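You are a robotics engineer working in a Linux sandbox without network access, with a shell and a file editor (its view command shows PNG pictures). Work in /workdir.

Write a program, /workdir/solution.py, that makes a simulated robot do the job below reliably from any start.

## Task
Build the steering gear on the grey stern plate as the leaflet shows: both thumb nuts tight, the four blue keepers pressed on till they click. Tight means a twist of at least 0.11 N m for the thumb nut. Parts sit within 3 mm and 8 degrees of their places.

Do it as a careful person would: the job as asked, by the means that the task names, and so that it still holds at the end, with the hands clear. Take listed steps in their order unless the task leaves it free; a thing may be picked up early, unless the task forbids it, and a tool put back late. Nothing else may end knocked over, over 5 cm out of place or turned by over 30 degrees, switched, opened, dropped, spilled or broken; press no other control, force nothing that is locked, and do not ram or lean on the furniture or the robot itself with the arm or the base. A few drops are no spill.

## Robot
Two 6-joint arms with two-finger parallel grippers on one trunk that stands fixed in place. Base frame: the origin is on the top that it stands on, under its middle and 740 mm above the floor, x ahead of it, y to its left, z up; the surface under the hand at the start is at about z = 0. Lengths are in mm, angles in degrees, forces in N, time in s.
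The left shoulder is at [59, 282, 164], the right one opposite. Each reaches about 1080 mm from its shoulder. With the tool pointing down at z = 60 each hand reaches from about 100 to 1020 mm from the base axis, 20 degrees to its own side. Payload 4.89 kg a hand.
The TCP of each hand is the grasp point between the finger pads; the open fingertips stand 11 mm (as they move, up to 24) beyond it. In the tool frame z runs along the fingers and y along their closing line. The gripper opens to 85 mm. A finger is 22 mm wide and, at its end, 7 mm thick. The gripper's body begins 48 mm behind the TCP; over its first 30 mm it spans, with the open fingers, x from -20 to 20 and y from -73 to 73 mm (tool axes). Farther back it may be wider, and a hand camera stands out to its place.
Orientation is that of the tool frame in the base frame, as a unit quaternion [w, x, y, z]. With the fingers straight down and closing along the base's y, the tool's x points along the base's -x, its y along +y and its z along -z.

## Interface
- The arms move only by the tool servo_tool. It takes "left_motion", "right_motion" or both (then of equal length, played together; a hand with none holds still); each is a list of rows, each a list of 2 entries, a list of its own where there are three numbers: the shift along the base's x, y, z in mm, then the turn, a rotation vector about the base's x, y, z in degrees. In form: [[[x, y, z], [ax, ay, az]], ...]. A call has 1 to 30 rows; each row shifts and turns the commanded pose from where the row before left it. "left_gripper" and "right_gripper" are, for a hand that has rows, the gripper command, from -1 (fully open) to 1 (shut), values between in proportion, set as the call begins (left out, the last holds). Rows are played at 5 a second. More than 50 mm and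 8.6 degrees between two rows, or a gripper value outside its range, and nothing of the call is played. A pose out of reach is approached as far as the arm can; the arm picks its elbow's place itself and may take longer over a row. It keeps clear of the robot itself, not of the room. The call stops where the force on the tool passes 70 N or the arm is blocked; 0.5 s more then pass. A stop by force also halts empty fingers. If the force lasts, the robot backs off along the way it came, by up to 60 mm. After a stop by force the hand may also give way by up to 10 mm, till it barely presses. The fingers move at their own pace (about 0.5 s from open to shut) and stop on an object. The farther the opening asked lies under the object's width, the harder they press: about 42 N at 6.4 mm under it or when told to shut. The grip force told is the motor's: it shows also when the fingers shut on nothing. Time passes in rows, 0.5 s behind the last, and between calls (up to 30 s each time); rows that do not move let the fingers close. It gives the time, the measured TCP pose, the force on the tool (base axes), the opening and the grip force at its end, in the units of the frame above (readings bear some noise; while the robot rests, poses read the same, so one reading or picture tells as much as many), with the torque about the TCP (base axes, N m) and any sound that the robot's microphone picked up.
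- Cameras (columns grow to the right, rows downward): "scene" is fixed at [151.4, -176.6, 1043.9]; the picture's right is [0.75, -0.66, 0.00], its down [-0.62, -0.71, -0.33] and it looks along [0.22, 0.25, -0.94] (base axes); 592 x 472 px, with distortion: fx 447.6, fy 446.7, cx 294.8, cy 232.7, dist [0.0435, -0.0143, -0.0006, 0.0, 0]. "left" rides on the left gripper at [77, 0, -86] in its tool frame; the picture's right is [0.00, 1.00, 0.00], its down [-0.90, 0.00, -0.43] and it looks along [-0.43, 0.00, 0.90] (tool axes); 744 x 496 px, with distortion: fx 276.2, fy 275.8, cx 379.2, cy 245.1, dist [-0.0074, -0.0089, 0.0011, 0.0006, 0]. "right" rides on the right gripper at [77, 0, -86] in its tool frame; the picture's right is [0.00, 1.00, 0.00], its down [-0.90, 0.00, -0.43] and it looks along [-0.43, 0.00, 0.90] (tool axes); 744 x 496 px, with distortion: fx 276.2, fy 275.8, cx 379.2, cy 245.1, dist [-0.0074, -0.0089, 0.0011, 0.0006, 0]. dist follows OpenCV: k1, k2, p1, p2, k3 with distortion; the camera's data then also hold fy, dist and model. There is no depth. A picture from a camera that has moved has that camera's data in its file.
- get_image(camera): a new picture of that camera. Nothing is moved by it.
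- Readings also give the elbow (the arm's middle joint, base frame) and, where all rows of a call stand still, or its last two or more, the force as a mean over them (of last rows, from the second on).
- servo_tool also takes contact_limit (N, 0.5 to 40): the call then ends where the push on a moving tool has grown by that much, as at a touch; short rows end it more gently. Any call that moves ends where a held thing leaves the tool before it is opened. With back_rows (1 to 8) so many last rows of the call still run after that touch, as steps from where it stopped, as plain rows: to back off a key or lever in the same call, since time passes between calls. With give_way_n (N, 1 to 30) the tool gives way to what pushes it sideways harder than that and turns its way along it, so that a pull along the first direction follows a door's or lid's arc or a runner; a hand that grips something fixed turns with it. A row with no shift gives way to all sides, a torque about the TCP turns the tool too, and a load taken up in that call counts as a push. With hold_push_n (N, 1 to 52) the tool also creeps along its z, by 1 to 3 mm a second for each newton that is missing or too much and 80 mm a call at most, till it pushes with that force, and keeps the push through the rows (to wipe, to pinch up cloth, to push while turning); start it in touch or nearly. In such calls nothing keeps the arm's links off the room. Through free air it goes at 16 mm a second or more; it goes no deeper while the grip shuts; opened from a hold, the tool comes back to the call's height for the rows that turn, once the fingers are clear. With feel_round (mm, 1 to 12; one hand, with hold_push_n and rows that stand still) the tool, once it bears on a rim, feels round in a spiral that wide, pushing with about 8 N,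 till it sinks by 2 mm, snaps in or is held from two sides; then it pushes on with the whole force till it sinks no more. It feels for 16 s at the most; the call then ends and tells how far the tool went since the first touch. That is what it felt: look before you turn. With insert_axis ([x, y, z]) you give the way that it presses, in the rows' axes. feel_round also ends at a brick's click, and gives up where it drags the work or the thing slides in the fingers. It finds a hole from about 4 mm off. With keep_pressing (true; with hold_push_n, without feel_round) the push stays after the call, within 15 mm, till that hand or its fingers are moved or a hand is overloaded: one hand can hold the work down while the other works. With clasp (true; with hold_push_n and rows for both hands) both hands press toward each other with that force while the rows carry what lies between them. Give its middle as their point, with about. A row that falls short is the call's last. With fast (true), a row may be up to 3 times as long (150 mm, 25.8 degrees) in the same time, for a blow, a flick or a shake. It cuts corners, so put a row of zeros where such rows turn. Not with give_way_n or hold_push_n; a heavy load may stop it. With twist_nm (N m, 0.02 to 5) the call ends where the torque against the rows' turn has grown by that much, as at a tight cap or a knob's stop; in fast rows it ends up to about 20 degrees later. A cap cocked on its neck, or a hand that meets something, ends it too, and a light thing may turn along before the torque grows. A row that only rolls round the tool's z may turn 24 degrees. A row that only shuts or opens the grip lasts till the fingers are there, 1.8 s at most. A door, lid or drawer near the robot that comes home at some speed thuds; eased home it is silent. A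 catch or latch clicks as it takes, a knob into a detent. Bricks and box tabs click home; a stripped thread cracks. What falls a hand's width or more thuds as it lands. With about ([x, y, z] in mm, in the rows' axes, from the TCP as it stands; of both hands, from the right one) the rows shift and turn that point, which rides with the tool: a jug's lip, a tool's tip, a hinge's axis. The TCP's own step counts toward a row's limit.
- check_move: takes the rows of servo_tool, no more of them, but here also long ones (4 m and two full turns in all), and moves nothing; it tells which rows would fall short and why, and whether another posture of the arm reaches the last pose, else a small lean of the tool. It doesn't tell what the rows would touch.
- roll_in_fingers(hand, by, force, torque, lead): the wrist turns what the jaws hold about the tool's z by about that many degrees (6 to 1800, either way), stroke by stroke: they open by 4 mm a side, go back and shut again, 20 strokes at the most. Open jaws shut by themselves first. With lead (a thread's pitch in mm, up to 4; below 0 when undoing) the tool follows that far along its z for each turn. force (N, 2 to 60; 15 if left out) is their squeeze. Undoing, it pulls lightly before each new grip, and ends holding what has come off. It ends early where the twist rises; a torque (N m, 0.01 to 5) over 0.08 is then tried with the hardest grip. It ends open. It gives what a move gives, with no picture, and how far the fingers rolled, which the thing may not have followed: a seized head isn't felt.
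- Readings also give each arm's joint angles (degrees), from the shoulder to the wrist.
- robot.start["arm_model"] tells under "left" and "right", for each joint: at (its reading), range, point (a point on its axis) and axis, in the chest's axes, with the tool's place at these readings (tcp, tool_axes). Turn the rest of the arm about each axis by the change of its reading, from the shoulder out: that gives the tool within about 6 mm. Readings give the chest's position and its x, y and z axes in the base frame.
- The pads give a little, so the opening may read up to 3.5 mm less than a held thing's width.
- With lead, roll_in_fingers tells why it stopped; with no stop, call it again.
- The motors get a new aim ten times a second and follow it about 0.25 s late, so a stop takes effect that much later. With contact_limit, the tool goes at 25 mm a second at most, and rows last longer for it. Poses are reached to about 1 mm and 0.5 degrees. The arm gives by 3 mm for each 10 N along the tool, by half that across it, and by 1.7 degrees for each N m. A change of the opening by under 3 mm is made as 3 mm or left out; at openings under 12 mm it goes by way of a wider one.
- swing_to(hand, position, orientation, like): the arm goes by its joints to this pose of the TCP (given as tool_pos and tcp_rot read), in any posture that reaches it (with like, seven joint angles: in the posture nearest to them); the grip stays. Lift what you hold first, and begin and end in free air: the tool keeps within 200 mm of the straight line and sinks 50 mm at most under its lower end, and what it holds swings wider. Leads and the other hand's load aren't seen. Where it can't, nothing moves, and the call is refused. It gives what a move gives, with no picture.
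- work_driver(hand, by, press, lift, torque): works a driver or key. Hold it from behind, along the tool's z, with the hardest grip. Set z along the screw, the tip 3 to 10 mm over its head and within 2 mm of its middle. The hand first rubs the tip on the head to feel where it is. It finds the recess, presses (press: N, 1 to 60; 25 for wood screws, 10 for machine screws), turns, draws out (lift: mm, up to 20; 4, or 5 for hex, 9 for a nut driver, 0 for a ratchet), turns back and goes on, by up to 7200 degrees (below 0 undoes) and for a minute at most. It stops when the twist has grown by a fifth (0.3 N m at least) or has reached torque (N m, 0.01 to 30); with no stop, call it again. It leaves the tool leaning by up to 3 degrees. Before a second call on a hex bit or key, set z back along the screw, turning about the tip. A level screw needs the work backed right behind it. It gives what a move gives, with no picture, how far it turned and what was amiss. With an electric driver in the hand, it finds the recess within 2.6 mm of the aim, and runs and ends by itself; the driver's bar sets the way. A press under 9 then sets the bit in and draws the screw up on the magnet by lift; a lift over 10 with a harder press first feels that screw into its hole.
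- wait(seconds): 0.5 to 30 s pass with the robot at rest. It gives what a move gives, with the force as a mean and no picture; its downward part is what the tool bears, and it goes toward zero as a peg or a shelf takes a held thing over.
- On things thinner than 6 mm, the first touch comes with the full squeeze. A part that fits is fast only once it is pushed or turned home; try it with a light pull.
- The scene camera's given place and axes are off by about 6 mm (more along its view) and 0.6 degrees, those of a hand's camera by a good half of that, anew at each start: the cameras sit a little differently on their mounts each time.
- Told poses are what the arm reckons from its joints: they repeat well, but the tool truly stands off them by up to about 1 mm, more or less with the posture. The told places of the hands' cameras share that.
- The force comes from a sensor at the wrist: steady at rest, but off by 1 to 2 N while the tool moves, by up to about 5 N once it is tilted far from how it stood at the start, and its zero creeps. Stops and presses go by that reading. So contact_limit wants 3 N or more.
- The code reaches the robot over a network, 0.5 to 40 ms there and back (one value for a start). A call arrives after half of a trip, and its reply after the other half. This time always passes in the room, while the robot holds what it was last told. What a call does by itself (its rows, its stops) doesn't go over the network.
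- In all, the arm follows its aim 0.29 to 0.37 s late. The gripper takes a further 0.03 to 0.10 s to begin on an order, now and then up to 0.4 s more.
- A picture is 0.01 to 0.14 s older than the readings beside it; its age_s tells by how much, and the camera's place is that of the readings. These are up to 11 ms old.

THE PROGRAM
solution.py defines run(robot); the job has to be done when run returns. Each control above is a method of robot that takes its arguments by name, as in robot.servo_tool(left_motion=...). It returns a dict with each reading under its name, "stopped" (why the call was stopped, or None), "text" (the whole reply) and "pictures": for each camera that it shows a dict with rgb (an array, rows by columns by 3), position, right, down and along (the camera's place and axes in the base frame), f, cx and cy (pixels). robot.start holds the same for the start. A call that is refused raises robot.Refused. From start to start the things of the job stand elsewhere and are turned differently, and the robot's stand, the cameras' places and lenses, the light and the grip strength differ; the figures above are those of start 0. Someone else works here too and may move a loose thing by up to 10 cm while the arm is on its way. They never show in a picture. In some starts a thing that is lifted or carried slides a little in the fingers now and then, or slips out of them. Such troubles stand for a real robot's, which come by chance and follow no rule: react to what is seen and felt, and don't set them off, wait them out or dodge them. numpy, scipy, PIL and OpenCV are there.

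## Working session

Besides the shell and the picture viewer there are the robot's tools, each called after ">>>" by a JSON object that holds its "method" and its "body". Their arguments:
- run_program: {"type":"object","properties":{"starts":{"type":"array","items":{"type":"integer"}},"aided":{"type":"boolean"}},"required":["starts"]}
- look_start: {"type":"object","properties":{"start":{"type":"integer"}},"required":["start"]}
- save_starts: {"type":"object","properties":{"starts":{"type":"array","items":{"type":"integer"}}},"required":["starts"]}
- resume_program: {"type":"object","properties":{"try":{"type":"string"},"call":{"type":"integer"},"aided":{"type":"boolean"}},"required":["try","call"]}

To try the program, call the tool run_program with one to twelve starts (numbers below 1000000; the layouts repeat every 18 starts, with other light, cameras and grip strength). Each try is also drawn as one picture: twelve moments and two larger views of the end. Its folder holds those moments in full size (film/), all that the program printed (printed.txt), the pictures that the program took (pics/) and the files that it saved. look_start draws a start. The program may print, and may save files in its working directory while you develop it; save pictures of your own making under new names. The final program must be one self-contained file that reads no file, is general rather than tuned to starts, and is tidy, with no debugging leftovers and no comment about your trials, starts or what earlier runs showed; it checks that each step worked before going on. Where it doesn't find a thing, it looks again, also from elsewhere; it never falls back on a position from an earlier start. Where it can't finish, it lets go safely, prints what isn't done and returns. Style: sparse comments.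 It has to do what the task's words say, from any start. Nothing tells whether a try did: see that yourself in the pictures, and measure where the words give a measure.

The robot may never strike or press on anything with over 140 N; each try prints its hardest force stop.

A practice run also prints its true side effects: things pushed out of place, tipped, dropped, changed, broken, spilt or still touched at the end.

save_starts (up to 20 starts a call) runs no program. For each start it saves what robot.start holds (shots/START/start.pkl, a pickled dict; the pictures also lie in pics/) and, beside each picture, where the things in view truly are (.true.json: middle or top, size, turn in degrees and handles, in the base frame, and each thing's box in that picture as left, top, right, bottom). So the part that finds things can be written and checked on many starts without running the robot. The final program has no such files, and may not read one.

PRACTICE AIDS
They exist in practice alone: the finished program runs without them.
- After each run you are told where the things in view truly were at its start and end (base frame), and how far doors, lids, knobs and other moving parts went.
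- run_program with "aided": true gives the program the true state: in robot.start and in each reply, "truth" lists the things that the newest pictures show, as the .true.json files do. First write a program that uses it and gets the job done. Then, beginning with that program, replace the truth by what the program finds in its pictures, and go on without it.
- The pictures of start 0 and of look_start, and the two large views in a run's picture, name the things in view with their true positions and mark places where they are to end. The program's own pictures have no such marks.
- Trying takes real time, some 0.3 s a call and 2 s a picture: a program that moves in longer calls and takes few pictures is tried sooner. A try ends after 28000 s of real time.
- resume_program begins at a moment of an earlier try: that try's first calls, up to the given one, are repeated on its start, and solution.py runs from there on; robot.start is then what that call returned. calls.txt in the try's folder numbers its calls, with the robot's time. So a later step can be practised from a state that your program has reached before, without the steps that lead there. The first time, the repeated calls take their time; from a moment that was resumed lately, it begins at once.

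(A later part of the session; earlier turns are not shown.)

```bash
cd /workdir && cat src/e_arm.py src/f_cell.py
```

```text
# ---------------------------------------------------------------- arms

UPPER_ARM, FOREARM, WRIST_OFFSET, WRIST_LINK, TOOL_LENGTH = 425.0, 392.2, 133.3, 99.7, 242.0
CAMERA = Pose((77, 0, -86), np.array([[0, 1, 0], [-0.903, 0, -0.43], [-0.43, 0, 0.903]]).T)
STILL = [[0, 0, 0], [0, 0, 0]]


def upright(yaw):
    return rot(Z, yaw) @ DOWN


def stepped(pose, row):
    return pose.turned(spin(np.radians(row[1]))).shifted(row[0])


class Arm:
    """One arm: its kinematics, its commanded and measured pose, and its plain moves."""

    def __init__(self, robot, side):
        self.robot, self.side = robot, side
        model = robot.start["arm_model"][side]
        self.base = np.add(model["point"][0], robot.start["chest position"])
        self.limits = np.delete(np.array(model["range"], float), 2, 0) + (4, -4)
        self.limits[4] = (18, 162)
        self.mirror = np.diag([1.0, 1.0 if side == "left" else -1.0, 1.0])
        self.mount = Mount()
        self.held, self.grasp, self.width, self.taken, self.booked = None, None, 0.0, None, []
        self.read(robot.start)
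        self.aim = self.at
        self.opening = self.gap

    def read(self, reply):
        side = self.side
        w, x, y, z = reply[side + "_tcp_rot"]
        self.at = Pose(reply[side + "_tool_pos"] + self.mount.bias, Rotation.from_quat([x, y, z, w]).as_matrix())
        self.force = np.array(reply[side + "_force"], float)
        self.torque = np.array(reply[side + "_torque"], float)
        self.gap = float(reply[side + "_finger_gap"])
        self.squeeze = float(reply[side + "_grip_force"])
        self.text = reply["text"]
        if self.held:
            self.held.pose = self.at @ self.grasp
        return reply

    def joints(self, pose, strict=True):
        """Joint angles for a tool pose with the elbow up, or None; if strict, well inside their limits."""
        R = self.mirror @ pose.R @ self.mirror
        wrist = self.mirror @ (pose.p - self.base) - TOOL_LENGTH * R[:, 2]
        out = np.hypot(*wrist[:2])
        if out < WRIST_OFFSET + (40 if strict else 20):
            return None
        q1 = -heading(wrist) - np.degrees(np.arcsin(WRIST_OFFSET / out))
        back = rot(Z, q1)
        wrist, R = back @ wrist, back @ R
        q5 = 90 + np.degrees(np.arcsin(np.clip(R[1, 2], -1, 1)))
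        pitch = np.arctan2(-R[0, 2], -R[2, 2])
        x, z = wrist[0] - WRIST_LINK * np.cos(pitch), wrist[2] + WRIST_LINK * np.sin(pitch)
        bend = (x * x + z * z - UPPER_ARM ** 2 - FOREARM ** 2) / (2 * UPPER_ARM * FOREARM)
        if abs(bend) > (0.95 if strict else 0.99):
            return None
        q3 = np.arccos(bend)
        q2 = np.arctan2(x, z) - np.arctan2(FOREARM * np.sin(q3), UPPER_ARM + FOREARM * bend)
        q6 = heading((rot(X, 90 - q5) @ spin(-Y * pitch) @ R @ DOWN)[:, 0])
        q = np.array([wrap(q1), *np.degrees([q2, q3, q2 + q3 - pitch]), q5, q6])
        slack = -2.0 if strict else 3.5
        return q if ((q > self.limits[:, 0] - slack) & (q < self.limits[:, 1] + slack)).all() else None

    def forward(self, q):
        """The tool pose at joint angles, and balls (x, y, z, radius) that cover the arm's links."""
        a, b, pitch = np.radians([q[1], q[1] + q[2], q[1] + q[2] - q[3]])
        elbow = UPPER_ARM * np.array([np.sin(a), 0, np.cos(a)])
        first = elbow + FOREARM * np.array([np.sin(b), 0, np.cos(b)])
        second = first - Y * WRIST_OFFSET
        link = np.array([np.cos(pitch), 0, -np.sin(pitch)])
        third = second + WRIST_LINK * link
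        R = spin(Y * pitch) @ rot(X, q[4] - 90) @ rot(Z, q[5]) @ DOWN
        tool = R[:, 2]
        rods = ((-Z * 120, Z * 20, 64, 3), (-Y * 60, -Y * 150, 62, 2), (-Y * 138, elbow - Y * 138, 50, 8),
                (elbow - Y * 150, elbow, 62, 3), (elbow, first, 44, 8), (first + Y * 25, second, 44, 4),
                (second - 25 * link, third, 44, 3), (third - 25 * tool, third + 130 * tool, 42, 5))
        turn = self.mirror @ rot(Z, -q[0])
        balls = np.vstack([np.c_[np.linspace(start, end, count) @ turn.T + self.base, np.full(count, radius)]
                           for start, end, radius, count in rods])
        return Pose(turn @ (third + TOOL_LENGTH * tool) + self.base, turn @ R @ self.mirror), balls

    def rows(self, poses, step=45.0, turn=8.3):
        """Rows through the poses, in tenths of a millimetre and of a degree."""
        rows, last = [], self.aim
        for pose in poses:
            distance, swing = last.gap_to(pose)
            for left in range(int(max(1, np.ceil(distance / step - 0.1), np.ceil(swing / turn - 0.01))), 0, -1):
                row = np.round([(pose.p - last.p) / left, np.degrees(rotvec(pose.R @ last.R.T)) / left], 1)
                last = stepped(last, row)
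                rows.append(row.tolist())
        return rows

    def allowed(self, poses):
        """Whether the robot itself would let the tool pass through these poses."""
        poses = [poses[i] for i in np.unique(np.linspace(0, len(poses) - 1, 26).round().astype(int))]
        try:
            reply = self.robot.check_move(**{self.side + "_motion": self.rows(poses, 2000, 160)})
        except self.robot.Refused:
            return False
        return "fall short" not in reply["text"]

    def play(self, rows, gap=None, **options):
        """Plays rows, keeping track of the commanded pose; tells why they were stopped, if they were."""
        if gap is not None:
            self.opening = gap
            options[self.side + "_gripper"] = float(np.clip(1 - gap / 42.6, -1, 1))
        for i in range(0, len(rows), 30):
            part = rows[i:i + 30]
            stopped = self.read(self.robot.servo_tool(**{self.side + "_motion": part}, **options))["stopped"]
            if stopped:
                line = np.sum([row[0] for row in part], axis=0)
                rest = self.at.p - self.aim.p
                if "row's line" in stopped and line.any() and np.linalg.norm(np.cross(rest, unit(line))) < 2:
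                    turning = np.any([row[1] for row in part]) and self.aim.gap_to(self.at)[1] > 0.5
                    self.aim = Pose(self.aim.p + unit(line) * (rest @ unit(line)), self.at.R if turning else self.aim.R)
                else:
                    self.aim = self.at
                return stopped
            self.aim = functools.reduce(stepped, part, self.aim)
        return None

    def move(self, *poses, step=45.0, turn=8.3, gap=None, **options):
        return self.play(self.rows(poses, step, turn), gap, **options)

    def glide(self, *poses, **options):
        """A move through free air that has to arrive."""
        stopped = self.move(*poses, **options)
        off, askew = self.aim.gap_to(self.at)
        if not stopped and (off > 1.5 or askew > 1):
            self.rest()
            off, askew = self.aim.gap_to(self.at)
        if stopped or off > 3 or askew > 2:
            self.aim = self.at
            raise Trouble(f"the {self.side} arm didn't arrive: {stopped}")
        blend = spin(0.25 * rotvec(self.at.R @ self.aim.R.T))
        self.aim = self.aim.turned(blend).shifted(0.25 * (self.at.p - self.aim.p))

    def rest(self, seconds=0.5):
        return self.read(self.robot.wait(seconds=seconds))

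    def grip(self, gap):
        self.play([STILL], gap)

    def holds(self):
        return max(1.0, self.width - 5) < self.gap < self.width + 2.5

    def steer(self, pose):
        """Brings the measured pose close to this one, in free air."""
        self.glide(pose.shifted(self.drift()), step=8)
        for _ in range(4):
            self.rest()
            error, twist = pose.p - self.at.p, rotvec(pose.R @ self.at.R.T)
            if np.hypot(*error[:2]) < 0.13 and abs(error[2]) < 0.4 and np.linalg.norm(twist) < 0.004:
                return
            self.move(self.aim.turned(spin(0.8 * twist)).shifted(0.8 * error))

    def drift(self):
        return np.clip(self.aim.p - self.at.p, -0.3, 0.3) * 0.5

    def feel(self, shift, step, limit):
        """Moves straight on till the push has grown by limit; tells whether it has."""
        stopped = self.move(self.aim.shifted(shift), step=step, contact_limit=limit)
        if stopped and "as much as was asked" not in stopped:
            raise Trouble(f"the {self.side} arm was stopped: {stopped}")
        return bool(stopped)

    def bodies(self):
        return gripper_at(self.at, self.gap)

    def balls(self, q, gap=None):
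        """Balls that cover the arm's links, its hand and what that holds."""
        pose, links = self.forward(q)
        h = (self.opening if gap is None else gap) / 2
        tip = tip_reach(2 * h)
        hand = [(0, side * y, z, r) for side in (1, -1)
                for y, z, r in ((h + 4, tip - 7, 15), (h + 9, tip - 29, 17), (h + 15, tip - 55, 25), (42, -80, 32))]
        hand += [(0, 0, -66, 29), (80, 0, -105, 29), (50, 0, -113, 23), (-43, 0, -101, 30)]
        if self.held:
            hand += [(*self.grasp(ball[:3]), ball[3]) for ball in self.held.shape.balls]
        hand = np.array(hand)
        return np.vstack([links, np.c_[pose(hand[:, :3]), hand[:, 3]]])


# ---------------------------------------------------------------- moving about

OPEN = 85.2
LINK_BALLS = 36


def block(x0, x1, y0, y1, top, frame=Pose()):
    return Body(Shape([(x0, x1, y0, y1, 0, top)], step=max(10.0, (x1 - x0) / 30)), frame, "zone")


def viewpoint(target, azimuth, slant, distance, roll=0.0, squint=14.0):
    """The tool pose whose camera sees a target from a compass direction, slant off the vertical."""
    frame = rot(Z, azimuth - 180) @ rot(Y, -slant)
    R = frame @ rot(Z, roll) @ rot(Y, squint) @ DOWN
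    return Pose(np.asarray(target) + distance * frame[:, 2] - R @ CAMERA.p, R)


def backed(pose, distance):
    return pose.shifted(-distance * pose.R[:, 2])


class Cell:
    """Both arms, what stands round them, and moves that keep clear of it."""

    def __init__(self, robot):
        self.arms = [Arm(robot, side) for side in SIDES]
        self.fixtures, self.parts = [Body(TRUNK, Pose(), "trunk")], []
        mast = Body(Shape([], [(0, 0, 35, -100, 1000)], step=20), Pose((0, 0, 110), rot(Y, -18.5)), "zone")
        self.zones = [mast, block(-400, 260, -300, 300, 300, Pose((0, 0, 850)))]
        self.floor = 285.0
        self.random = np.random.default_rng(0)

    def other(self, arm):
        return self.arms[arm is self.arms[0]]

    def things(self, *but):
        """All that is known to stand on the table."""
        held = [arm.held for arm in self.arms]
        return [body for body in self.fixtures + self.parts if body not in but and body not in held]

    def now(self, arm):
        q = arm.joints(arm.aim, strict=False)
        if q is None:
            raise Trouble(f"the {arm.side} arm stands at the end of its reach")
        return q

    def room(self, arm, joints, gap=None, hand=True, alone=False):
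        """The arm's least clearance at each set of joint angles; without hand, the fingers may be near things."""
        balls = np.array([arm.balls(q, gap) for q in joints])
        own = np.linalg.norm(balls[:, :13, None, :3] - balls[:, None, LINK_BALLS - 5:, :3], axis=3)
        own = (own - balls[:, :13, None, 3] - balls[:, None, LINK_BALLS - 5:, 3]).min((1, 2))
        balls = balls[:, 3:]
        centres, radii = balls[..., :3].reshape(-1, 3), balls[..., 3]
        room = balls[..., 2].copy()
        room[:, LINK_BALLS - 3:] -= self.floor
        for body in self.things():
            room = np.minimum(room, body.distance(centres, 110).reshape(room.shape))
        if not hand:
            room[:, LINK_BALLS - 3:] = np.inf
        for body in self.zones:
            room = np.minimum(room, body.distance(centres, 110).reshape(room.shape))
        other = self.other(arm)
        theirs = np.vstack([other.balls(q) for q in [self.now(other)] + other.booked])[:3 if alone else None]
        room = np.minimum(room, (cdist(centres, theirs[:, :3]) - theirs[:, 3]).min(1).reshape(room.shape))
        return np.minimum((room - radii).min(1), own)

    def clear(self, arm, pose, margin=8.0, **options):
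        q = arm.joints(pose)
        return q is not None and self.room(arm, [q], **options)[0] > margin

    def routes(self, arm, goal):
        """Ways to a pose, shortest first: straight up, across by the joints, straight down."""
        def column(pose, level):
            count = int(np.ceil(max(level - pose.p[2], 0) / 25))
            return [pose.shifted(Z * rise) for rise in np.linspace(0, max(level - pose.p[2], 0), count + 1)]

        def usable(poses):
            joints = [arm.joints(pose, strict=False) for pose in poses]
            if any(q is None for q in joints):
                return False
            room = self.room(arm, joints, hand=False)
            return room.min() > min(6.0, room[0] - 1)

        def across(*stops):
            joints = np.vstack([np.linspace(a, b, 2 + int(np.abs((b - a) / (3, 3, 3, 5, 6, 8)).max()))[1:]
                                for a, b in zip(stops, stops[1:])])
            if min(self.room(arm, joints[::4]).min(), self.room(arm, stops).min()) > 9 < self.room(arm, joints).min():
                return [arm.forward(q)[0] for q in joints]

        ends = []
        for level in (0, 70, 105, 140, 180, 230, 320, 400):
            up, down = column(arm.aim, level), column(goal, level)
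            if (len(up) + len(down) > 2 or not level) and usable(up) and usable(down):
                ends.append((up[1:], arm.joints(up[-1], strict=False), arm.joints(down[-1], strict=False), down[-2::-1]))
                middle = across(*ends[-1][1:3])
                if middle:
                    yield up[1:] + middle + down[-2::-1]
        ends = [end for end in ends if self.room(arm, end[1:3]).min() > 9]
        for attempt in range(150 if ends else 0):
            up, a, b, down = ends[self.random.integers(len(ends))]
            vias = [a + (b - a) * share + self.random.normal((0, -12, -12, -10, 0, 0), (25, 20, 20, 25, 15, 20))
                    for share in np.sort(self.random.random(1 + attempt % 2))]
            middle = across(a, *np.clip(vias, *arm.limits.T), b)
            if middle:
                yield up + middle + down

    def travel(self, arm, goal, shoo=True):
        """Takes the tool to a pose; the other arm makes way if it has to."""
        if max(arm.aim.gap_to(goal)) < 0.01:
            return
        for route in itertools.islice(self.routes(arm, goal), 6):
            if arm.allowed(route):
                return arm.glide(*thinned(arm.aim, route))
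        if not shoo:
            raise Trouble(f"the {arm.side} arm finds no way")
        self.make_way(arm, [goal])
        self.travel(arm, goal, shoo=False)

    def make_way(self, arm, poses, wanted=60.0):
        """Parks the other arm well away from where this one is and from these poses of it."""
        other = self.other(arm)
        joints = [q for q in (arm.joints(pose, strict=False) for pose in poses) if q is not None]
        joints += [q + (self.now(arm) - q) * share for q in joints[:1] for share in (0.25, 0.5, 0.75, 1)]
        swept = np.vstack([arm.balls(q)[3:] for q in joints])

        def apart(q):
            balls = other.balls(q)[3:]
            return (cdist(balls[:, :3], swept[:, :3]) - balls[:, 3:] - swept[:, 3]).min()

        here = self.now(other)
        places = [np.array([q1, q2, q3, q2 + q3 + lift, 90, here[5] * 0.5]) for q1 in range(-160, 101, 20)
                  for q2, q3, lift in ((-10, 100, 0), (-35, 115, 30), (-10, 70, 60), (-40, 80, 70))]
        places = [q for q, room in zip(places, self.room(other, places, alone=True)) if room > 30]
        merit = [min(apart(q), wanted) - 0.05 * np.abs(q - here)[:4].sum() for q in places]
        for i in np.argsort(merit)[::-1][:8]:
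            if merit[i] <= min(apart(here), wanted):
                return
            try:
                return self.travel(other, other.forward(places[i])[0], shoo=False)
            except Trouble:
                continue

    def look(self, arm):
        """A picture from the arm's camera, taken at rest."""
        other = self.other(arm)
        other.read(arm.rest())
        picture = arm.robot.get_image(camera=arm.side)["pictures"][arm.side]
        balls = np.vstack([arm.forward(self.now(arm))[1][:LINK_BALLS - 12], other.forward(self.now(other))[1]])
        return View(picture, arm.mount, arm.bodies()[:2] + other.bodies(), balls)

    def look_from(self, choices, shoo=True):
        """A list with a picture from the first of these (arm, pose) that can be reached, if any can."""
        tries = 0
        for arm, pose in choices:
            if tries < 4 and self.clear(arm, pose, 10, alone=shoo):
                tries += 1
                try:
                    self.travel(arm, pose, shoo)
                except Trouble:
                    continue
                return [self.look(arm)]
        return []


def thinned(start, route):
    """The route with only as many poses as the rows need."""
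    kept, skipped = [start], []
    for pose, after in zip(route, route[1:]):
        skipped.append(pose.p)
        distance, turn = kept[-1].gap_to(after)
        line = unit(after.p - kept[-1].p + 1e-9)
        if distance > 47 or turn > 8.2 or np.linalg.norm(np.cross(skipped - kept[-1].p, line), axis=1).max() > 1:
            kept.append(pose)
            skipped = []
    return kept[1:] + route[-1:]
```

```bash
cd /workdir && cat src/i_grasp.py src/j_hands.py
```

```text
# ---------------------------------------------------------------- grasps

ALL_ROUND = tuple(range(0, 360, 15))
ROUNDABOUT = [rot(Z, yaw) for yaw in ALL_ROUND]
ACROSS, ALONG, FLAT = ROUNDABOUT[::12], ROUNDABOUT[6::12], [rot(X, 90), rot(X, -90)]
# Where the pads may lie: a middle, axes whose y is the closing line, half the length and height, and the width.
HANDLES = {
    "servo": [((0, 0, 33), ALONG, 20, 12, 29.5), ((0, 0, 18), ACROSS, 14, 16, 60)],
    "nut": [((0, 0, 16.2), ROUNDABOUT, 0, 5.7, 22)],
    "bush": [((0, 0, 24), ROUNDABOUT, 0, 3.7, 19)],
    "keeper": [((0, 0, 7.6), ROUNDABOUT, 0, 5, 14)],
    "horn": [((0, 0, 8), ACROSS + ALONG, 8, 6, 16.2)],
    **{kind: [((0, 0, 8.9), ROUNDABOUT, 0, 8.9, 16), ((0, 0, -12), ALONG, 0, 8, 6), ((-x, 0, 2.2), FLAT, 20, 5.8, 4.5)]
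       for kind, x in zip(TILLERS, (24, 34))},
    **{kind: [((0, 0, 2.15), ACROSS, 28, 2.15, 9)] for kind in LINKS},
}
PLAY = 4.5
# How a part is best laid down to be gripped anew, and how else.
RESTS = {
    **{kind: ([np.eye(3)], [rot(Y, 90), rot(Y, -90)]) for kind in ("servo", *ROUND)},
    **{kind: ([np.eye(3)], []) for kind in LINKS}, **{kind: (FLAT, []) for kind in TILLERS}, "horn": ([np.eye(3)], FLAT),
}


@functools.lru_cache(maxsize=None)
def grasps(kind):
    """The ways to hold a part: the tool's axes and a width, with places for the fingertips and how well each holds."""
    table = []
    for centre, frames, half, height, width in HANDLES[kind]:
        patch = np.array([(x, 0, z) for x in np.arange(-half, half + 1, 2) for z in np.linspace(-height, height, 15)])
        for frame, lean in itertools.product(frames, range(-180, 180, 10)):
            R = frame @ rot(Y, lean) @ DOWN
            face = patch @ rot(Y, lean) @ DOWN
            x, y, z = ((SHAPES[kind].points - centre) @ R).T
            out = np.abs(y) - width / 2
            tips, holds = [], []
            for side in np.linspace(-1, 1, 11) * max(10, half - 3):
                by_tip = (out > 0.3) & (out < PLAY + 8.5) & (np.abs(x - side) < 12.2)
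                by_back = (out > 0.3) & (out < PLAY + 14.3) & (np.abs(x - side) < 9)
                deepest = np.r_[z[by_tip] - 1.2, z[by_back] + 5, face[:, 2].max() + 1, face[:, 2].min() + 22].min()
                depths = deepest - np.arange(0, 8, 0.5 if kind in LINKS else 1)
                inside = np.minimum(11 - np.abs(face[:, 0] - side), depths[:, None] - face[:, 2])
                bites = np.clip(inside / 2 + 0.25, 0, 1).sum(1) * height / 7.5 / min(half + 1, 7)
                loss = abs(side) * (0.003 if half > 10 else 0.012) + 0.3 * (width < 7)
                tips += [centre + R @ (side, 0, depth) for depth in depths[bites > 2.5]]
                holds += [1.3 * bite / (bite + 3) - loss for bite in bites[bites > 2.5]]
            if tips:
                order = np.argsort(holds)[::-1]
                table.append((R, width, np.array(tips)[order], np.array(holds)[order]))
    return table


def squared(part):
    """The part, with its frame put the way that suits its handles where its symmetry leaves a choice."""
    z = part.pose.R[:, 2]
    if part.name in LINKS and z[2] < 0:
        part.pose = part.pose @ Pose((0, 0, 4.3), rot(X, 180))
    if part.name in ROUND and abs(z[2]) < 0.97:
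        y = unit(np.cross(z, Z))
        part.pose = Pose(part.pose.p, np.array([np.cross(y, z), y, z]).T)
    return part


@functools.lru_cache(maxsize=None)
def finger_sweep(width):
    """The space that the fingers sweep as they shut on a width."""
    boxes, tip = [], tip_reach(width)
    for half, outer, end in ((11, 7.5, tip), (8, 13.5, tip - 6)):
        boxes += [(-half, half, *sorted((side * width / 2, side * (width / 2 + PLAY + outer))), tip - 38, end)
                  for side in (1, -1)]
    return Shape(boxes, step=3)


def leeway(body, things, limit):
    near = [thing for thing in things if thing.distance(body.middle[None], 0)[0] < body.shape.radius + limit]
    return min([limit, body.points[:, 2].min() + 1] + [body.clearance(thing, limit) for thing in near])


def finger_room(tool, width, things):
    return leeway(Body(finger_sweep(width), tool), things, 3.0)


def hand_room(tool, width, things):
    """The hand's least clearance at a grasp and on its way there."""
    bodies = gripper_at(tool, width + 2 * PLAY)[1:]
    for back in (30, 60, 90):
        bodies += gripper_at(backed(tool, back), width + 2 * PLAY)
    return min(leeway(body, things, 10.0) for body in bodies)


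class Plan:
    """An arm, its tool's pose in the part's frame, the width that it grips, and the part's pose to come."""

    def __init__(self, arm, tool, width, goal, score):
        self.arm, self.tool, self.width, self.goal, self.score = arm, tool, width, goal, score
        self.opening = width + 2 * PLAY


class Planner(Survey):
    """Chooses an arm and a grasp that serve both where a part lies and where it is to go."""

    def __init__(self, robot):
        super().__init__(robot)
        self.spurned, self.costs = [], {}

    def strain(self, arm, tool):
        """How awkward a tool pose and the way to it are for an arm; infinite where it can't go there."""
        joints = [arm.joints(pose) for pose in (tool, backed(tool, 90), tool.shifted(Z * 90))]
        if (any(q is None for q in joints) or self.room(arm, joints, 30, hand=False, alone=True).min() < 8
                or any(arm is tried and max(tool.gap_to(pose)) < 25 for tried, pose in self.spurned)):
            return np.inf
        q = joints[0]
        return (0.12 * (q[5] / 150) ** 2 + 0.1 * ((q[4] - 90) / 70) ** 2 + 0.1 * ((q[2] - 105) / 55) ** 4
                - 1e-4 * outward(arm) * tool.p[1] + 0.04)

    def cost(self, tool, width, things):
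        """For each arm, what speaks against a tool pose, the fingers aside."""
        key = width, tuple(np.round(tool.R.ravel(), 1)), tuple(np.round(tool.p / 8))
        if key not in self.costs:
            costs = np.array([self.strain(arm, tool) for arm in self.arms])
            room = hand_room(tool, width, things) if costs.min() < np.inf else 0
            self.costs[key] = costs + (0.3 * (1 - room / 10) ** 2 if room > 2.5 else np.inf)
        return self.costs[key]

    def plan(self, part, goal, yaws, steepest, things):
        """The best plan to bring a part to a goal, turned by one of the yaws, with the tool leaning no more than given."""
        def cramp(tool, width):
            room = finger_room(tool, width, things)
            return 0.3 * (1 - room / 3) ** 2 if room > 0.45 else np.inf

        options = []
        for R, width, tips, merits in grasps(part.name):
            fine = (steepest > 5) | (np.hypot(*tips.T[:2]) < 0.1)
            for pose, limit in ((part.pose, 62), (goal, steepest)):
                x, y, z = pose.R[2] @ R
                lean = np.degrees(np.arccos(np.clip(-z, -1, 1)))
                lowest = pose(tips)[:, 2] - 11 * abs(x) - (width / 2 + PLAY + 7.5) * abs(y)
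                fine, merits = fine & (lean <= limit) & (lowest > 0.3), merits - lean / 250 - (lean / 110) ** 2
            if fine.any():
                options.append((merits[fine], [R, width, tips[fine] - tip_reach(width) * R[:, 2]]))
        best, bar = None, -np.inf
        goals = [goal.turned(rot(Z, yaw)) for yaw in yaws]
        for merits, (R, width, places) in sorted(options, key=lambda option: -option[0][0]):
            if merits[0] < bar + 0.06:
                break
            costs = self.cost(part.pose @ Pose(places[0], R), width, things)
            if merits[0] - costs.min() <= bar:
                continue
            costs = costs + [self.cost(turned @ Pose(places[0], R), width, things) for turned in goals]
            ends = np.argsort(costs.min(1))[:4]
            for merit, place in zip(merits, places):
                tool = Pose(place, R)
                if merit - costs.min() <= bar:
                    break
                merit -= cramp(part.pose @ tool, width)
                for end in ends:
                    score = merit - costs[end].min()
                    score -= cramp(goals[end] @ tool, width) if score > bar else 0
                    if score > bar:
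                        best, bar = Plan(self.arms[costs[end].argmin()], tool, width, goals[end], score), score + 0.01
            bar += 0.002
        return best

    def free_spots(self, part):
        """Places on the mat with room all round, the best first."""
        spots = np.array([(x, y, 0.0) for x in range(220, 520, 15) for y in range(-300, 300, 15)])
        spots = spots[np.abs(self.plate.pose.local(spots)[:, 1] + 80) < 300]
        room = np.min([thing.distance(spots + Z * 8) for thing in self.things(part) + self.zones], axis=0)
        merit = np.minimum(room, 55 + part.shape.radius) - 0.03 * np.linalg.norm(spots - self.plate.pose.p, axis=1)
        for _ in range(3):
            spot = spots[merit.argmax()]
            yield spot
            merit[np.linalg.norm(spots - spot, axis=1) < 120] = -np.inf

    def plan_stopover(self, part, onward):
        """A plan to lay a part down where onward(part) gives a plan, or else from where it can be stood upright."""
        things = self.things(part)
        best, others = RESTS[part.name]

        def laying(body, R, spot, yaws):
            return self.plan(body, resting(part.shape, R, spot).shifted(Z * 3), yaws, 55, things)

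        for rests in (best, others):
            for spot, R in itertools.product(self.free_spots(part), rests):
                anyhow = laying(part, R, spot, ALL_ROUND[::2])
                if anyhow and rests is best and part.name in ROUND:
                    return anyhow
                plans = []
                for turned in [turn @ R for turn in ROUNDABOUT[::2]] if anyhow else ():
                    lain = squared(Body(part.shape, resting(part.shape, turned, spot), part.name))
                    first = laying(part, turned, spot, (0,))
                    second = first and (onward(lain) if rests is best else laying(lain, best[0], spot, ALL_ROUND[::2]))
                    if second:
                        plans.append((first.score + 2 * second.score, first))
                if plans:
                    return max(plans, key=lambda pair: pair[0])[1]
        return None


def resting(shape, R, spot):
    """The pose of a shape that lies on the table, turned like this, with its middle over a spot."""
    return Pose(spot - R @ shape.middle * (1, 1, 0) - Z * (shape.points @ R[2]).min(), R)


# ---------------------------------------------------------------- picking up and laying down

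class Hands(Planner):
    """Picks parts up, lays them down and watches them in the fingers."""

    def confirm(self, view, part):
        """Raises Trouble where the view shows that the part, or a loose one near it, has been moved."""
        moved = []
        for body in self.things(*self.fixtures, *self.fitted):
            if np.linalg.norm(body.middle - part.middle) < 110 + body.shape.radius:
                others = self.things(body)
                trial = Body(body.shape, body.pose)
                fit([view], [(trial, spreads(1.2, 1.2, 0.5, 1.5, 1.5, 2))], others=others, reach=5, cameras=False)
                score, count = agreement([view], trial, others, slack=1.0)
                if count > 40 and score < (0.5 if body is part else 0.38):
                    moved.append(body)
        for body in moved:
            self.lose(body)
        if moved:
            raise Trouble(f"the {moved[0].name} isn't where it was")

    def pick(self, part, plan):
        arm = plan.arm
        arm.grip(plan.opening)
        try:
            self.make_way(arm, [backed(part.pose @ plan.tool, back) for back in (90, 0)], 30)
            self.travel(arm, backed(part.pose @ plan.tool, 90))
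        except Trouble:
            self.spurned.append((arm, part.pose @ plan.tool))
            raise
        views = []
        for back in (90, 32):
            arm.glide(backed(part.pose @ plan.tool, back), step=25)
            views.append(self.look(arm))
            self.confirm(views[-1], part)
            fit(part.views + views, [(part, spreads(1.5, 1.5, 0.5, 0.7, 0.7, 3))], others=self.things(part), reach=4)
        fit(views[-1:], [(part, spreads(0.5, 0.5, 0.1, 0.1, 0.1, 0.5))], others=self.things(part), reach=3, cameras=False)
        tool = part.pose @ plan.tool
        arm.steer(backed(tool, 27))
        early = arm.feel(23 * tool.R[:, 2], 4, 4) or arm.feel(4 * tool.R[:, 2], 1, 3)
        if early:
            arm.move(backed(arm.aim, 0.6))
            if np.linalg.norm(arm.at.p - tool.p) > 2.8:
                arm.move(backed(tool, 40), step=10)
                self.spurned.append((arm, tool))
                self.lose(part)
                raise Trouble(f"the fingers met something on the way to the {part.name}")
        arm.grip(0)
        arm.held, arm.width, arm.taken = part, plan.width, part.pose
        arm.grasp = plan.tool.inv().shifted(arm.at.local(tool.p) * (1, 0, 1))
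        arm.glide(arm.aim.shifted(Z * 6), step=2)
        arm.glide(arm.aim.shifted(Z * 30), step=10)
        if not arm.holds():
            raise Trouble(f"the {part.name} isn't in the fingers")

    def release(self, arm):
        """Opens the fingers and draws the hand back."""
        arm.held = None
        arm.grip(arm.width + 2 * PLAY)
        arm.move(backed(arm.aim, 12), step=4)
        arm.move(backed(arm.aim, 23), step=12)

    def lay_down(self, arm, goal):
        part = arm.held
        tool = goal @ arm.grasp.inv()
        self.travel(arm, tool.shifted(Z * 25))
        if not arm.feel(-Z * 17, 4, 4) and arm.feel(-Z * 14, 1, 3):
            arm.move(arm.aim.shifted(Z * 0.3))
        self.release(arm)
        self.lose(part)

    def set_aside(self, arm):
        """Lays what the arm holds on a free spot, the way up that it was found."""
        part, self.costs = arm.held, {}
        goals = [resting(part.shape, turn @ arm.taken.R, spot).shifted(Z * 3)
                 for spot in self.free_spots(part) for turn in ROUNDABOUT[::3]]
        costs = [self.cost(goal @ arm.grasp.inv(), arm.width, self.things())[self.arms.index(arm)] for goal in goals]
        self.lay_down(arm, goals[np.argmin(costs)])

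    def recover(self):
        """After trouble: takes note of what has left the fingers, lays down what hasn't, and lifts the hands."""
        for arm in self.arms:
            arm.rest()
            arm.aim, arm.booked = arm.at, []
            if arm.held and not arm.holds():
                self.lose(arm.held)
                arm.held = None
                arm.grip(arm.width + 2 * PLAY)
            arm.move(arm.aim.shifted(Z * np.clip(150 - arm.aim.p[2], 0, 80)), step=10)
        for arm in self.arms:
            if arm.held:
                self.set_aside(arm)

    def post_watcher(self, arm, target, marks, tools):
        """Takes the other arm to where its camera sees the marks round a target, clear of these poses of this arm."""
        watcher = self.other(arm)
        hand = gripper_at(tools[0], arm.gap)
        sight = unit(tools[0](CAMERA.p) - target)
        choices = []
        for azimuth, slant in itertools.product(range(0, 360, 15), (45, 58, 68)):
            way = rot(Z, azimuth) @ rot(Y, slant) @ Z
            seen = in_sight(target + 180 * way, marks, hand + self.things(*self.fitted), np.zeros((0, 4))).mean()
            merit = seen + 0.6 * np.linalg.norm(np.cross(way, sight)[:2]) + 0.5 * abs(np.cross(way, sight)[2])
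            choices += [(merit - distance / 250, viewpoint(target, azimuth, slant, distance, roll, squint))
                        for distance in (150, 185, 230) for roll in range(0, 360, 45) for squint in (2, 25)]
        watcher.grip(20)
        arm.booked = [q for q in (arm.joints(tool, strict=False) for tool in tools) if q is not None]
        here, ranked = self.now(watcher), []
        for merit, pose in choices:
            q = watcher.joints(pose)
            if q is not None:
                ranked.append((merit - np.abs(q - here).sum() / 2500 - 0.1 * ((q[4] - 90) / 70) ** 2, q, pose))
        ranked.sort(key=lambda choice: -choice[0])
        tries = 0
        for i in range(0, len(ranked), 40):
            batch = ranked[i:i + 40]
            for (_, _, pose), room in zip(batch, self.room(watcher, [q for _, q, _ in batch])):
                if room > 12 and tries < 6:
                    tries += 1
                    try:
                        self.travel(watcher, pose, shoo=False)
                        arm.booked = []
                        return
                    except Trouble:
                        break
        raise Trouble("the other hand finds no place to watch from")

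    def measure(self, part, supports, spread, reach):
        """Fits a part and what it goes on to a picture from each hand; tells how well it shows."""
        views = [self.look(arm) for arm in self.arms]
        loose = [(part, spread)] + [(body, spreads(0.6, 0.6, 0.2, 0.3, 0.3, 1 + 4 * (body.name in TILLERS))) for body in supports]
        others = self.things(part, self.plate, *supports)
        fit(views, loose, [self.plate], others, reach)
        part.views = views
        for arm in self.arms:
            if arm.held is part:
                arm.grasp = arm.at.inv() @ part.pose
        return agreement(views, part, self.things(), slack=1.0)[0]
```

```bash
cd /workdir && cat src/k_build.py src/h_survey.py dev_log.py lg.py sm.py build.py
```

```text
# ---------------------------------------------------------------- building

class Seat:
    """A place for a part: where it lies on the plate, and how far above it the part starts to go in."""

    def __init__(self, kind, at, entry, steepest, push, yaws=(0,), on=()):
        self.kind, self.at, self.entry, self.steepest, self.push, self.yaws = kind, at, entry, steepest, push, yaws
        self.on, self.part = on, None

    def pins(self):
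        """Where the things that it goes on have their pins, shafts or holes."""
        return np.array([seat.part.pose(point) for seat, point in self.on])

    def pose(self, plate):
        pose = Pose(plate(self.at), rot(Z, heading(plate.R[:, 0])))
        if self.on:
            pose.p[:2] = self.pins().mean(0)[:2]
        if self.kind == "horn":
            pose.R = rot(Z, heading(self.on[0][0].part.pose.R[:, 0]))
        if self.kind in LINKS:
            pose.R = rot(Z, heading(np.subtract(*self.pins())))
        return pose


def leaflet_steps():
    servo = Seat("servo", (-100, 40, 12), 16, 22, 8)
    nuts = [Seat("nut", (*at, 51), 13, 2, 0, ALL_ROUND) for at in STUDS]
    bushes = [Seat("bush", (*at, 36), 18, 12, 12, ALL_ROUND) for at in TUBES]
    red, green = [Seat(kind, (*at, ARM_LEVEL), 33, 65, 5, on=[(bush, (0, 0, 28))])
                  for kind, at, bush in zip(TILLERS, TUBES, bushes)]
    horn = Seat("horn", (-100, 26, ARM_LEVEL), 12, 12, 12, on=[(servo, (0, -14, 64))])
    pins = [(red, (-40, 0, 16)), (green, (-40, 0, 16)), (green, (-70, 0, 16)), (horn, (30, 0, 16))]
    level = ARM_LEVEL + ARM_THICK
    links = [Seat("tie bar", (-40, 0, level), 14.5, 12, 4, (0, 180), pins[:2]),
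             Seat("drag link", (-70, -12, level), 14.5, 12, 4, (0, 180), pins[2:])]
    keepers = [Seat("keeper", (0, 0, level + LINK_THICK), 10, 12, 30, ALL_ROUND, [pin]) for pin in pins]
    return [servo, *nuts, *bushes, red, green, horn, *links, *keepers]


class Builder(Hands):
    def fetch(self, seat):
        """Takes a part for a seat in a grasp that serves there, by way of the mat if it has to."""
        for _ in range(4):
            self.search()
            goal = seat.pose(self.plate.pose)
            parts = [squared(part) for part in self.things(*self.fitted) if part.name == seat.kind]
            if not parts:
                raise Trouble(f"no {seat.kind} is in sight")

            def onward(body):
                return self.plan(body, goal, seat.yaws, seat.steepest, self.things(part))

            plans = []
            for part in parts:
                self.costs = {}
                plans.append((onward(part), part))
            plan, part = max(plans, key=lambda pair: pair[0].score if pair[0] else -np.inf)
            if plan:
                self.pick(part, plan)
                return plan
            self.costs = {}
            plan = self.plan_stopover(part, onward)
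            if not plan:
                raise Trouble(f"the {seat.kind} can't be gripped where it lies")
            self.pick(part, plan)
            self.lay_down(plan.arm, plan.goal)
        raise Trouble(f"the {seat.kind} doesn't come to lie well")

    def aim_for(self, seat, near):
        """The seat's pose, turned as near to a pose as the part's symmetry allows."""
        goal = seat.pose(self.plate.pose)
        if seat.kind in ROUND:
            return Pose(goal.p, between(near.R[:, 2], Z) @ near.R)
        return min((goal.turned(rot(Z, yaw)) for yaw in seat.yaws), key=lambda pose: pose.gap_to(near)[1])

    def line_up(self, seat, plan):
        """Brings the held part to just above its seat, by what both cameras show."""
        arm, part = plan.arm, plan.arm.held
        supports = [other.part for other, _ in seat.on]
        tool = plan.goal @ arm.grasp.inv()
        high = 60 if seat.kind == "servo" else seat.entry + 14
        tools = [tool.shifted(Z * high), tool, backed(tool, 40), tool.shifted(Z * (high + 15))]
        self.make_way(arm, tools, 30)
        self.travel(arm, tools[0])
        marks = np.vstack([plan.goal.shifted(Z * rise)(part.shape.points[::25]) for rise in (seat.entry, high)])
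        self.post_watcher(arm, marks.mean(0), marks, tools)
        score = self.measure(part, supports, spreads_in(arm.at.R, 2.5, 0.8, 2.5, 1.5, 6, 2), 8)
        for attempt in range(4):
            if score < 0.45 or not arm.holds():
                raise Trouble(f"the {part.name} doesn't sit well in the fingers")
            tool = self.aim_for(seat, part.pose).shifted(Z * (seat.entry + 2.5)) @ arm.grasp.inv()
            arm.glide(Pose(np.r_[tool.p[:2], max(tool.p[2], arm.aim.p[2])], tool.R), step=8, turn=3)
            arm.steer(tool)
            score = self.measure(part, supports, spreads_in(arm.at.R, 1, 1, 1, 1, 3, 1), 4)
            off, askew = part.pose.gap_to(self.aim_for(seat, part.pose).shifted(Z * (seat.entry + 2.5)))
            if off < 0.7 and askew < 1.5:
                return

    def height(self, seat, part):
        return part.pose.p[2] - self.plate.pose(seat.at)[2]

    def enter(self, arm, seat):
        """Finds the way in, tapping round about where the part meets a rim."""
        part = arm.held
        tool = self.aim_for(seat, part.pose).shifted(Z * (seat.entry + 1.5)) @ arm.grasp.inv()
        taps = [(0, 0)] + [(0.45, 60 * i) for i in range(6)] + [(0.9, 30 + 40 * i) for i in range(9)]
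        for radius, yaw in taps:
            arm.steer(tool.shifted(rot(Z, yaw) @ X * radius))
            if not arm.feel(-Z * 5, 0.6, 3.5) or self.height(seat, part) < seat.entry - 2.2:
                return
            arm.move(arm.aim.shifted(Z * 2))
        raise Trouble(f"the {part.name} doesn't go in")

    def push_home(self, arm, seat):
        part = arm.held
        for _ in range(5):
            arm.feel(-Z * max(0.5, self.height(seat, part) - 1), 1.5, 6)
            if self.height(seat, part) < 1.5:
                break
        arm.feel(-Z * (2 + seat.push / 3), 0.7, max(3, seat.push))

    def screw(self, arm, seat):
        part = arm.held
        arm.steer(self.aim_for(seat, part.pose).shifted(Z * (seat.entry + 1.5)) @ arm.grasp.inv())
        arm.feel(-Z * 14, 0.6, 3.5)
        self.make_way(arm, [arm.aim.turned(rot(Z, yaw)) for yaw in (0, 60, -60, 120, -120)], 30)
        for _ in range(8):
            arm.read(arm.robot.roll_in_fingers(hand=arm.side, by=1080, force=15, torque=0.15, lead=0.7))
            arm.aim = arm.at
            if "twist" in arm.text:
                break

    def fit_part(self, seat):
        plan = self.fetch(seat)
        arm, part = plan.arm, plan.arm.held
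        self.line_up(seat, plan)
        if seat.kind == "nut":
            self.screw(arm, seat)
        else:
            self.enter(arm, seat)
            self.push_home(arm, seat)
        arm.move(arm.at)
        self.release(arm)
        part.pose = self.aim_for(seat, part.pose)
        score = self.measure(part, [other.part for other, _ in seat.on], spreads(1, 1, 3, 1, 1, 4), 6)
        off, askew = part.pose.gap_to(self.aim_for(seat, part.pose))
        print(seat.kind, round(score, 2), round(off, 2), round(askew, 1), round(self.height(seat, part), 2))
        seat.part = part
        self.fitted.append(part)

    def build(self, count=14):
        self.find_fixtures()
        for seat in leaflet_steps()[:count]:
            for attempt in range(3):
                try:
                    self.fit_part(seat)
                    break
                except Trouble as trouble:
                    print(trouble)
                    self.recover()
            else:
                return


# ---------------------------------------------------------------- the survey

LEVEL = spreads(20, 20, 20, 0.15, 0.15, 5)
ABOVE_ALL = 75.0


def outward(arm):
    return 1 if arm.side == "left" else -1


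class Survey(Cell):
    """Finds the plate, the leaflet and the parts, and keeps the cameras true to the plate."""

    def __init__(self, robot):
        super().__init__(robot)
        self.fitted, self.last_seen = [], []

    def find_fixtures(self):
        for arm in self.arms:
            arm.glide(arm.aim.shifted(Z * max(2.0, 330 - arm.aim.p[2])), gap=OPEN)
        overviews = []
        for attempt in range(3):
            for arm, (x, y, azimuth) in itertools.product(self.arms, ((420, 60, 180), (330, 30, 90))):
                target = (x - 70 * attempt, (y + 90 * attempt) * outward(arm), 0)
                overviews += self.look_from((arm, viewpoint(target, (azimuth + turn) * outward(arm), 20, 440))
                                            for turn in (0, -25, 25, -50))
            self.plate = Body(PLATE, guess_plate(overviews), "plate")
            for arm in self.arms:
                arm.mount.error[:] = 0
            fit(overviews, [(self.plate, spreads(20, 20, 1, 0.1, 0.1, 5))], reach=14, mounts=True)
            if agreement(overviews, self.plate, slack=1.5)[0] > 0.4:
                break
        else:
            raise Trouble("the stern plate isn't in sight")
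        frame = self.plate.pose
        face = Body(LEAFLET_FACE, guess_leaflet(overviews, frame))
        fit(overviews, [(face, spreads(8, 8, 0.5, 0.1, 0.1, 2))], reach=14, cameras=False)
        stands, rack = Body(STANDS, frame, "stands"), Body(RACK, frame, "rack")
        self.fixtures += [self.plate, stands, rack, Body(LEAFLET, face.pose, "leaflet")]
        self.zones += [block(-400, 450, 345, 900, 45, frame), block(100, 450, 430, 900, 290, frame)]
        self.floor = ABOVE_ALL
        self.views = [view for arm in self.arms for view in self.calibrate(arm)]
        stands.pose = rack.pose = self.plate.pose

    def calibrate(self, arm):
        """Finds from pictures of the plate how the arm's camera sits and how far its reckoning is off."""
        views = []
        for x, azimuth, slant, distance in ((-50, 40, 18, 250), (-50, 90, 45, 235), (-30, 130, 16, 215),
                                            (-60, 180, 42, 230), (-50, 225, 16, 240)):
            target = self.plate.pose((x, 0, 25))
            views += self.look_from((arm, viewpoint(target, (azimuth + turn) * outward(arm), slant, distance + back))
                                    for back in (0, 30, 70) for turn in (0, 20, -20))
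        seen = Body(PLATE, self.plate.pose, "plate")
        for reach in (16, 4):
            fit(views, [(seen, LEVEL)], reach=reach, mounts=True)
        if len(views) < 3 or agreement(views, seen)[0] < 0.5:
            raise Trouble(f"the {arm.side} camera doesn't show the plate clearly")
        if arm is self.arms[0]:
            self.plate.pose = seen.pose.shifted(-Z * seen.pose((-50, 0, 0))[2])
        shift = self.plate.pose((-50, 0, 50)) - seen.pose((-50, 0, 50))
        arm.mount.bias += shift
        arm.aim, arm.at = arm.aim.shifted(shift), arm.at.shifted(shift)
        arm.mount.grey = plate_grey(views, self.plate)
        return views

    def sweep(self, turn):
        """Pictures of the whole work place from above."""
        views = []
        for arm in self.arms:
            rows = (20, 200) if arm.side == "left" else (-160, -350)
            for x, y in [(x, rows[0]) for x in (-210, -30, 150)] + [(x, rows[1]) for x in (150, -30, -210)]:
                target = self.plate.pose((x, y, 0))
                azimuth = (60 if x > 0 else 100) * outward(arm) + turn
                views += self.look_from((hand, viewpoint(target, azimuth + swing, slant, distance))
                                        for hand in (arm, self.other(arm)) for slant, distance in ((14, 290), (28, 340))
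                                        for swing in (0, 30, -30, 60, -60, 90, -90, 130, -130, 180))
        return views

    def look_round(self, point, distance):
        """Pictures of a spot from four sides."""
        target = np.r_[point[:2], 10]
        arms = sorted(self.arms, key=lambda arm: -outward(arm) * point[1])
        views = []
        for azimuth in (45, 135, 225, 315):
            views += self.look_from((arm, viewpoint(target, azimuth * outward(arms[0]) + swing, slant, distance + back))
                                    for slant, back in ((30, 0), (15, 30), (25, 100)) for arm in arms
                                    for swing in (0, 25, -25))
        return views

    def missing(self):
        counts = {kind: count - sum(part.name == kind for part in self.parts) for kind, count in KIT.items()}
        return {kind: count for kind, count in counts.items() if count}

    def gather(self, views, low, high):
        """Takes note of the missing parts that surely show between two corners; tells the doubtful ones."""
        doubtful = []
        for part, sureness in find_parts(views, self.things(), self.missing(), np.r_[low[:2], 1.5], np.r_[high[:2], 92]):
            part.views = best_views(views, part, self.things(), 4)
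            (self.parts if sureness > SURE else doubtful).append(part)
        return doubtful

    def search_near(self, point, reach, distance):
        if self.missing():
            return self.gather(self.look_round(point, distance), point - reach, point + reach)
        return []

    def search(self):
        """Looks, first where they were last seen, till all parts of the kit are known."""
        while self.last_seen:
            for part in self.search_near(self.last_seen.pop(), 150, 250):
                self.search_near(part.middle, 70, 200)
        for turn in (0, 70, -70):
            if not self.missing():
                return
            views, self.views = self.sweep(turn) + self.views, []
            middle = self.plate.pose.p
            for part in self.gather(views, np.maximum(middle - (400, 520, 0), (10, -600, 0)), middle + (330, 380, 0)):
                self.search_near(part.middle, 70, 200)

    def lose(self, part):
        if part in self.parts:
            self.parts.remove(part)
            self.last_seen.append(part.middle)
        if part in self.fitted:
            self.fitted.remove(part)
import pickle,time,sys,traceback,re
np.set_printoptions(precision=2,suppress=True,linewidth=200)
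LOG=open('log.txt','w'); B=None; NCALL=[0]; T=[0.0]
def log(*a): print(*a,file=LOG,flush=True)
def rel(p): return B.plate.pose.local(p) if B is not None and hasattr(B,'plate') else p
def callers():
    f=sys._getframe(2); out=[]
    while f:
        if f.f_code.co_name not in ('play','move','read','rest','<listcomp>','<genexpr>','wrapped','look','look_'): out.append(f.f_code.co_name)
        f=f.f_back
    return '<'.join(out[:2])
class Spy:
    def __init__(s,r): s.r=r; s.start=r.start; s.Refused=r.Refused
    def __getattr__(s,n):
        def wrapped(**k):
            rep=getattr(s.r,n)(**k); NCALL[0]+=1
            if 'time_s' in rep: T[0]=rep['time_s']
            if n in('servo_tool','roll_in_fingers','wait','swing_to'):
                who=callers()
                side=k.get('hand') or ('left' if 'left_motion' in k else 'right' if 'right_motion' in k else None)
                if side is None:
                    f=sys._getframe(1); side=f.f_locals['self'].side if 'self' in f.f_locals and hasattr(f.f_locals['self'],'side') else 'left'
                arm=B.arms[SIDES.index(side)]
                p=np.array(rep[side+'_tool_pos'])+arm.mount.bias
                extra=[l for l in rep['text'].split('\n') if not re.match(r'(left|right)_|time_s|chest|stopped',l) and l.strip()]
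                log(f"#{NCALL[0]} {T[0]:.0f}s {side[0]} {n[:4]} {who} p{rel(p)} F{np.array(rep[side+'_force'])} T{np.array(rep[side+'_torque'])} g{rep[side+'_finger_gap']}/{rep[side+'_grip_force']}",(rep['stopped'] or '')[:90].replace('the force on the tool changed by as much as was asked','TOUCH').split(';')[0],' '.join(extra)[:500])
            return rep
        return wrapped
def pack(v):
    return dict(jpg=v.rgb,told=(v.told.p,v.told.R),focus=v.focus,centre=v.centre,dist=v.dist,own=v.own,side=v.side,error=v.mount.error.copy(),bias=v.mount.bias.copy(),balls=v.balls,hands=v.hands,grey=v.mount.grey)
_look=Cell.look
def look_(self,arm):
    v=_look(self,arm); v.side=arm.side; v.hands=[(a.at.p,a.at.R,a.gap) for a in (arm,self.other(arm))]; return v
Cell.look=look_
def scene(self): return [(b.name,b.pose.p.copy(),b.pose.R.copy()) for b in self.fixtures+self.parts]
NM=[0]
_measure=Hands.measure
def measure(self,part,supports,*a,**k):
    before=scene(self); p0=part.pose; s0=[b.pose for b in supports]
    r=_measure(self,part,supports,*a,**k); NM[0]+=1
    pickle.dump(dict(views=[pack(v) for v in part.views],before=before,after=scene(self),part=(self.fixtures+self.parts).index(part),supports=[(self.fixtures+self.parts).index(b) for b in supports]),open(f'm{NM[0]:02d}.pkl','wb'))
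    log(f'MEASURE m{NM[0]:02d}',part.name,np.round(r,2),'at',rel(part.pose.p),'moved',part.pose.p-p0.p,np.degrees(rotvec(part.pose.R@p0.R.T)),'tilt',round(angle(part.pose.R[:,2],Z),1),'sup',[(rel(b.pose.p),round(heading(b.pose.R[:,0])-heading(self.plate.pose.R[:,0]),1) if b.name not in ROUND else '') for b in supports],'own',[v.own[:3] for v in part.views])
    return r
Hands.measure=measure
_confirm=Hands.confirm
def confirm(self,view,part):
    out=[]
    for body in self.things(*self.fixtures,*self.fitted):
        if np.linalg.norm(body.middle-part.middle)<110+body.shape.radius:
            others=self.things(body); t=Body(body.shape,body.pose)
            fit([view],[(t,spreads(1.2,1.2,0.5,1.5,1.5,2))],others=others,reach=5,cameras=False)
            sc,n=agreement([view],t,others,slack=1.0); out.append(f"{'*'*(body is part)}{body.name[:4]} {sc:.2f}/{n} d{np.linalg.norm(t.middle-body.middle):.1f}")
    log('CONFIRM',*out); NM[0]+=1
    pickle.dump(dict(views=[pack(view)],before=scene(self),after=scene(self),part=(self.fixtures+self.parts).index(part),supports=[]),open(f'c{NM[0]:02d}.pkl','wb'))
    return _confirm(self,view,part)
Hands.confirm=confirm
_pick=Hands.pick
def pick(self,part,plan):
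    a,b=part.pose@plan.tool,plan.goal@plan.tool
    log(f'PICK {part.name} at {rel(part.pose.p)} {plan.arm.side} lean {angle(a.R[:,2],-Z):.0f}/{angle(b.R[:,2],-Z):.0f} score {plan.score:.2f} tip {plan.tool((0,0,tip_reach(plan.width)))} to {rel(plan.goal.p)} cpu {time.process_time():.0f}')
    return _pick(self,part,plan)
Hands.pick=pick
_find=find_parts
def find_parts(views,known,wanted,low,high):
    r=_find(views,known,wanted,low,high); log('FIND',len(views),wanted,[(b.name[:4],round(float(s),2),rel(b.middle).round(),round(angle(b.pose.R[:,2],Z))) for b,s in r])
    if len(views)<8 or len(r)<sum(wanted.values()):
        NM[0]+=1; pickle.dump(dict(views=[pack(v) for v in views],before=scene(B),wanted=wanted,low=low,high=high),open(f'f{NM[0]:02d}.pkl','wb'))
    return r
_print=print
def print(*a,**k):
    _print(*a,**k)
    if 'file' not in k: log('PRINT',*a)
def dev_run(robot,job):
    global B
    B=Builder(Spy(robot))
    try: job(B)
    except Exception: log(traceback.format_exc()); _print(traceback.format_exc()[-600:])
    _print('calls',NCALL[0],'time',T[0],'cpu',round(time.process_time()))
import sys,re
# lg.py run first last [skip-regex]
L=open(f'/workdir/runs/{sys.argv[1]}/log.txt').read().split('\n')
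a,b=int(sys.argv[2]),int(sys.argv[3]); skip=sys.argv[4] if len(sys.argv)>4 else 'glide|wait|steer|CONFIRM|grip<post|release<'
n=0
for l in L:
    m=re.match(r'#(\d+)',l)
    if m: n=int(m[1])
    if a<=n<=b and (not re.search(skip,l) or 'stopped' in l):
        l=re.sub(r" (left|right) joints allow a turn about the tool's z of: \[.*?\]",'',l); l=re.sub(r' own \[array.*','',l); l=re.sub(r'stopped in row (\d+) \(\w+ hand\):',r'@\1',l)
        l=re.sub(r'\s+',' ',l).replace('[ ','[').replace(' ]',']').replace('array','').replace(' serv ',' ').replace('np.float64','')
        if len(sys.argv)<6: l=re.sub(r' T\[.*?\]','',l)
        print(l[:600])
# sm.py run half name... : overlay sheet of recorded measurements
from dv import *
import sys
ims=[]; half=float(sys.argv[2]); size=400 if len(sys.argv)<7 else 330
for n in sys.argv[3:]:
    raw=n.endswith('r'); run=sys.argv[1]
    if ':' in n: run,n=n.split(':')
    vs,B,part,sup,_=rec(run,n.rstrip('r'))
    near=[b for b in B if b.name not in('leaflet','trunk','stands','rack') and b.distance(part.middle[None])[0]<half*1.5]
    ims+=[show(v,part.middle-Z*half*0.25,half,[] if raw else near,size=size,label=n+v.side[0]) for v in vs]
sheet(ims,4,'v/a.png')
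import glob,sys
s=''.join(open(f).read() for f in sorted(glob.glob('/workdir/src/*.py')))
open('/workdir/core.py','w').write(s)
for f in sys.argv[1:]: s+='\n\n'+open(f).read()
open('/workdir/solution.py','w').write(s.rstrip()+'\n')
```

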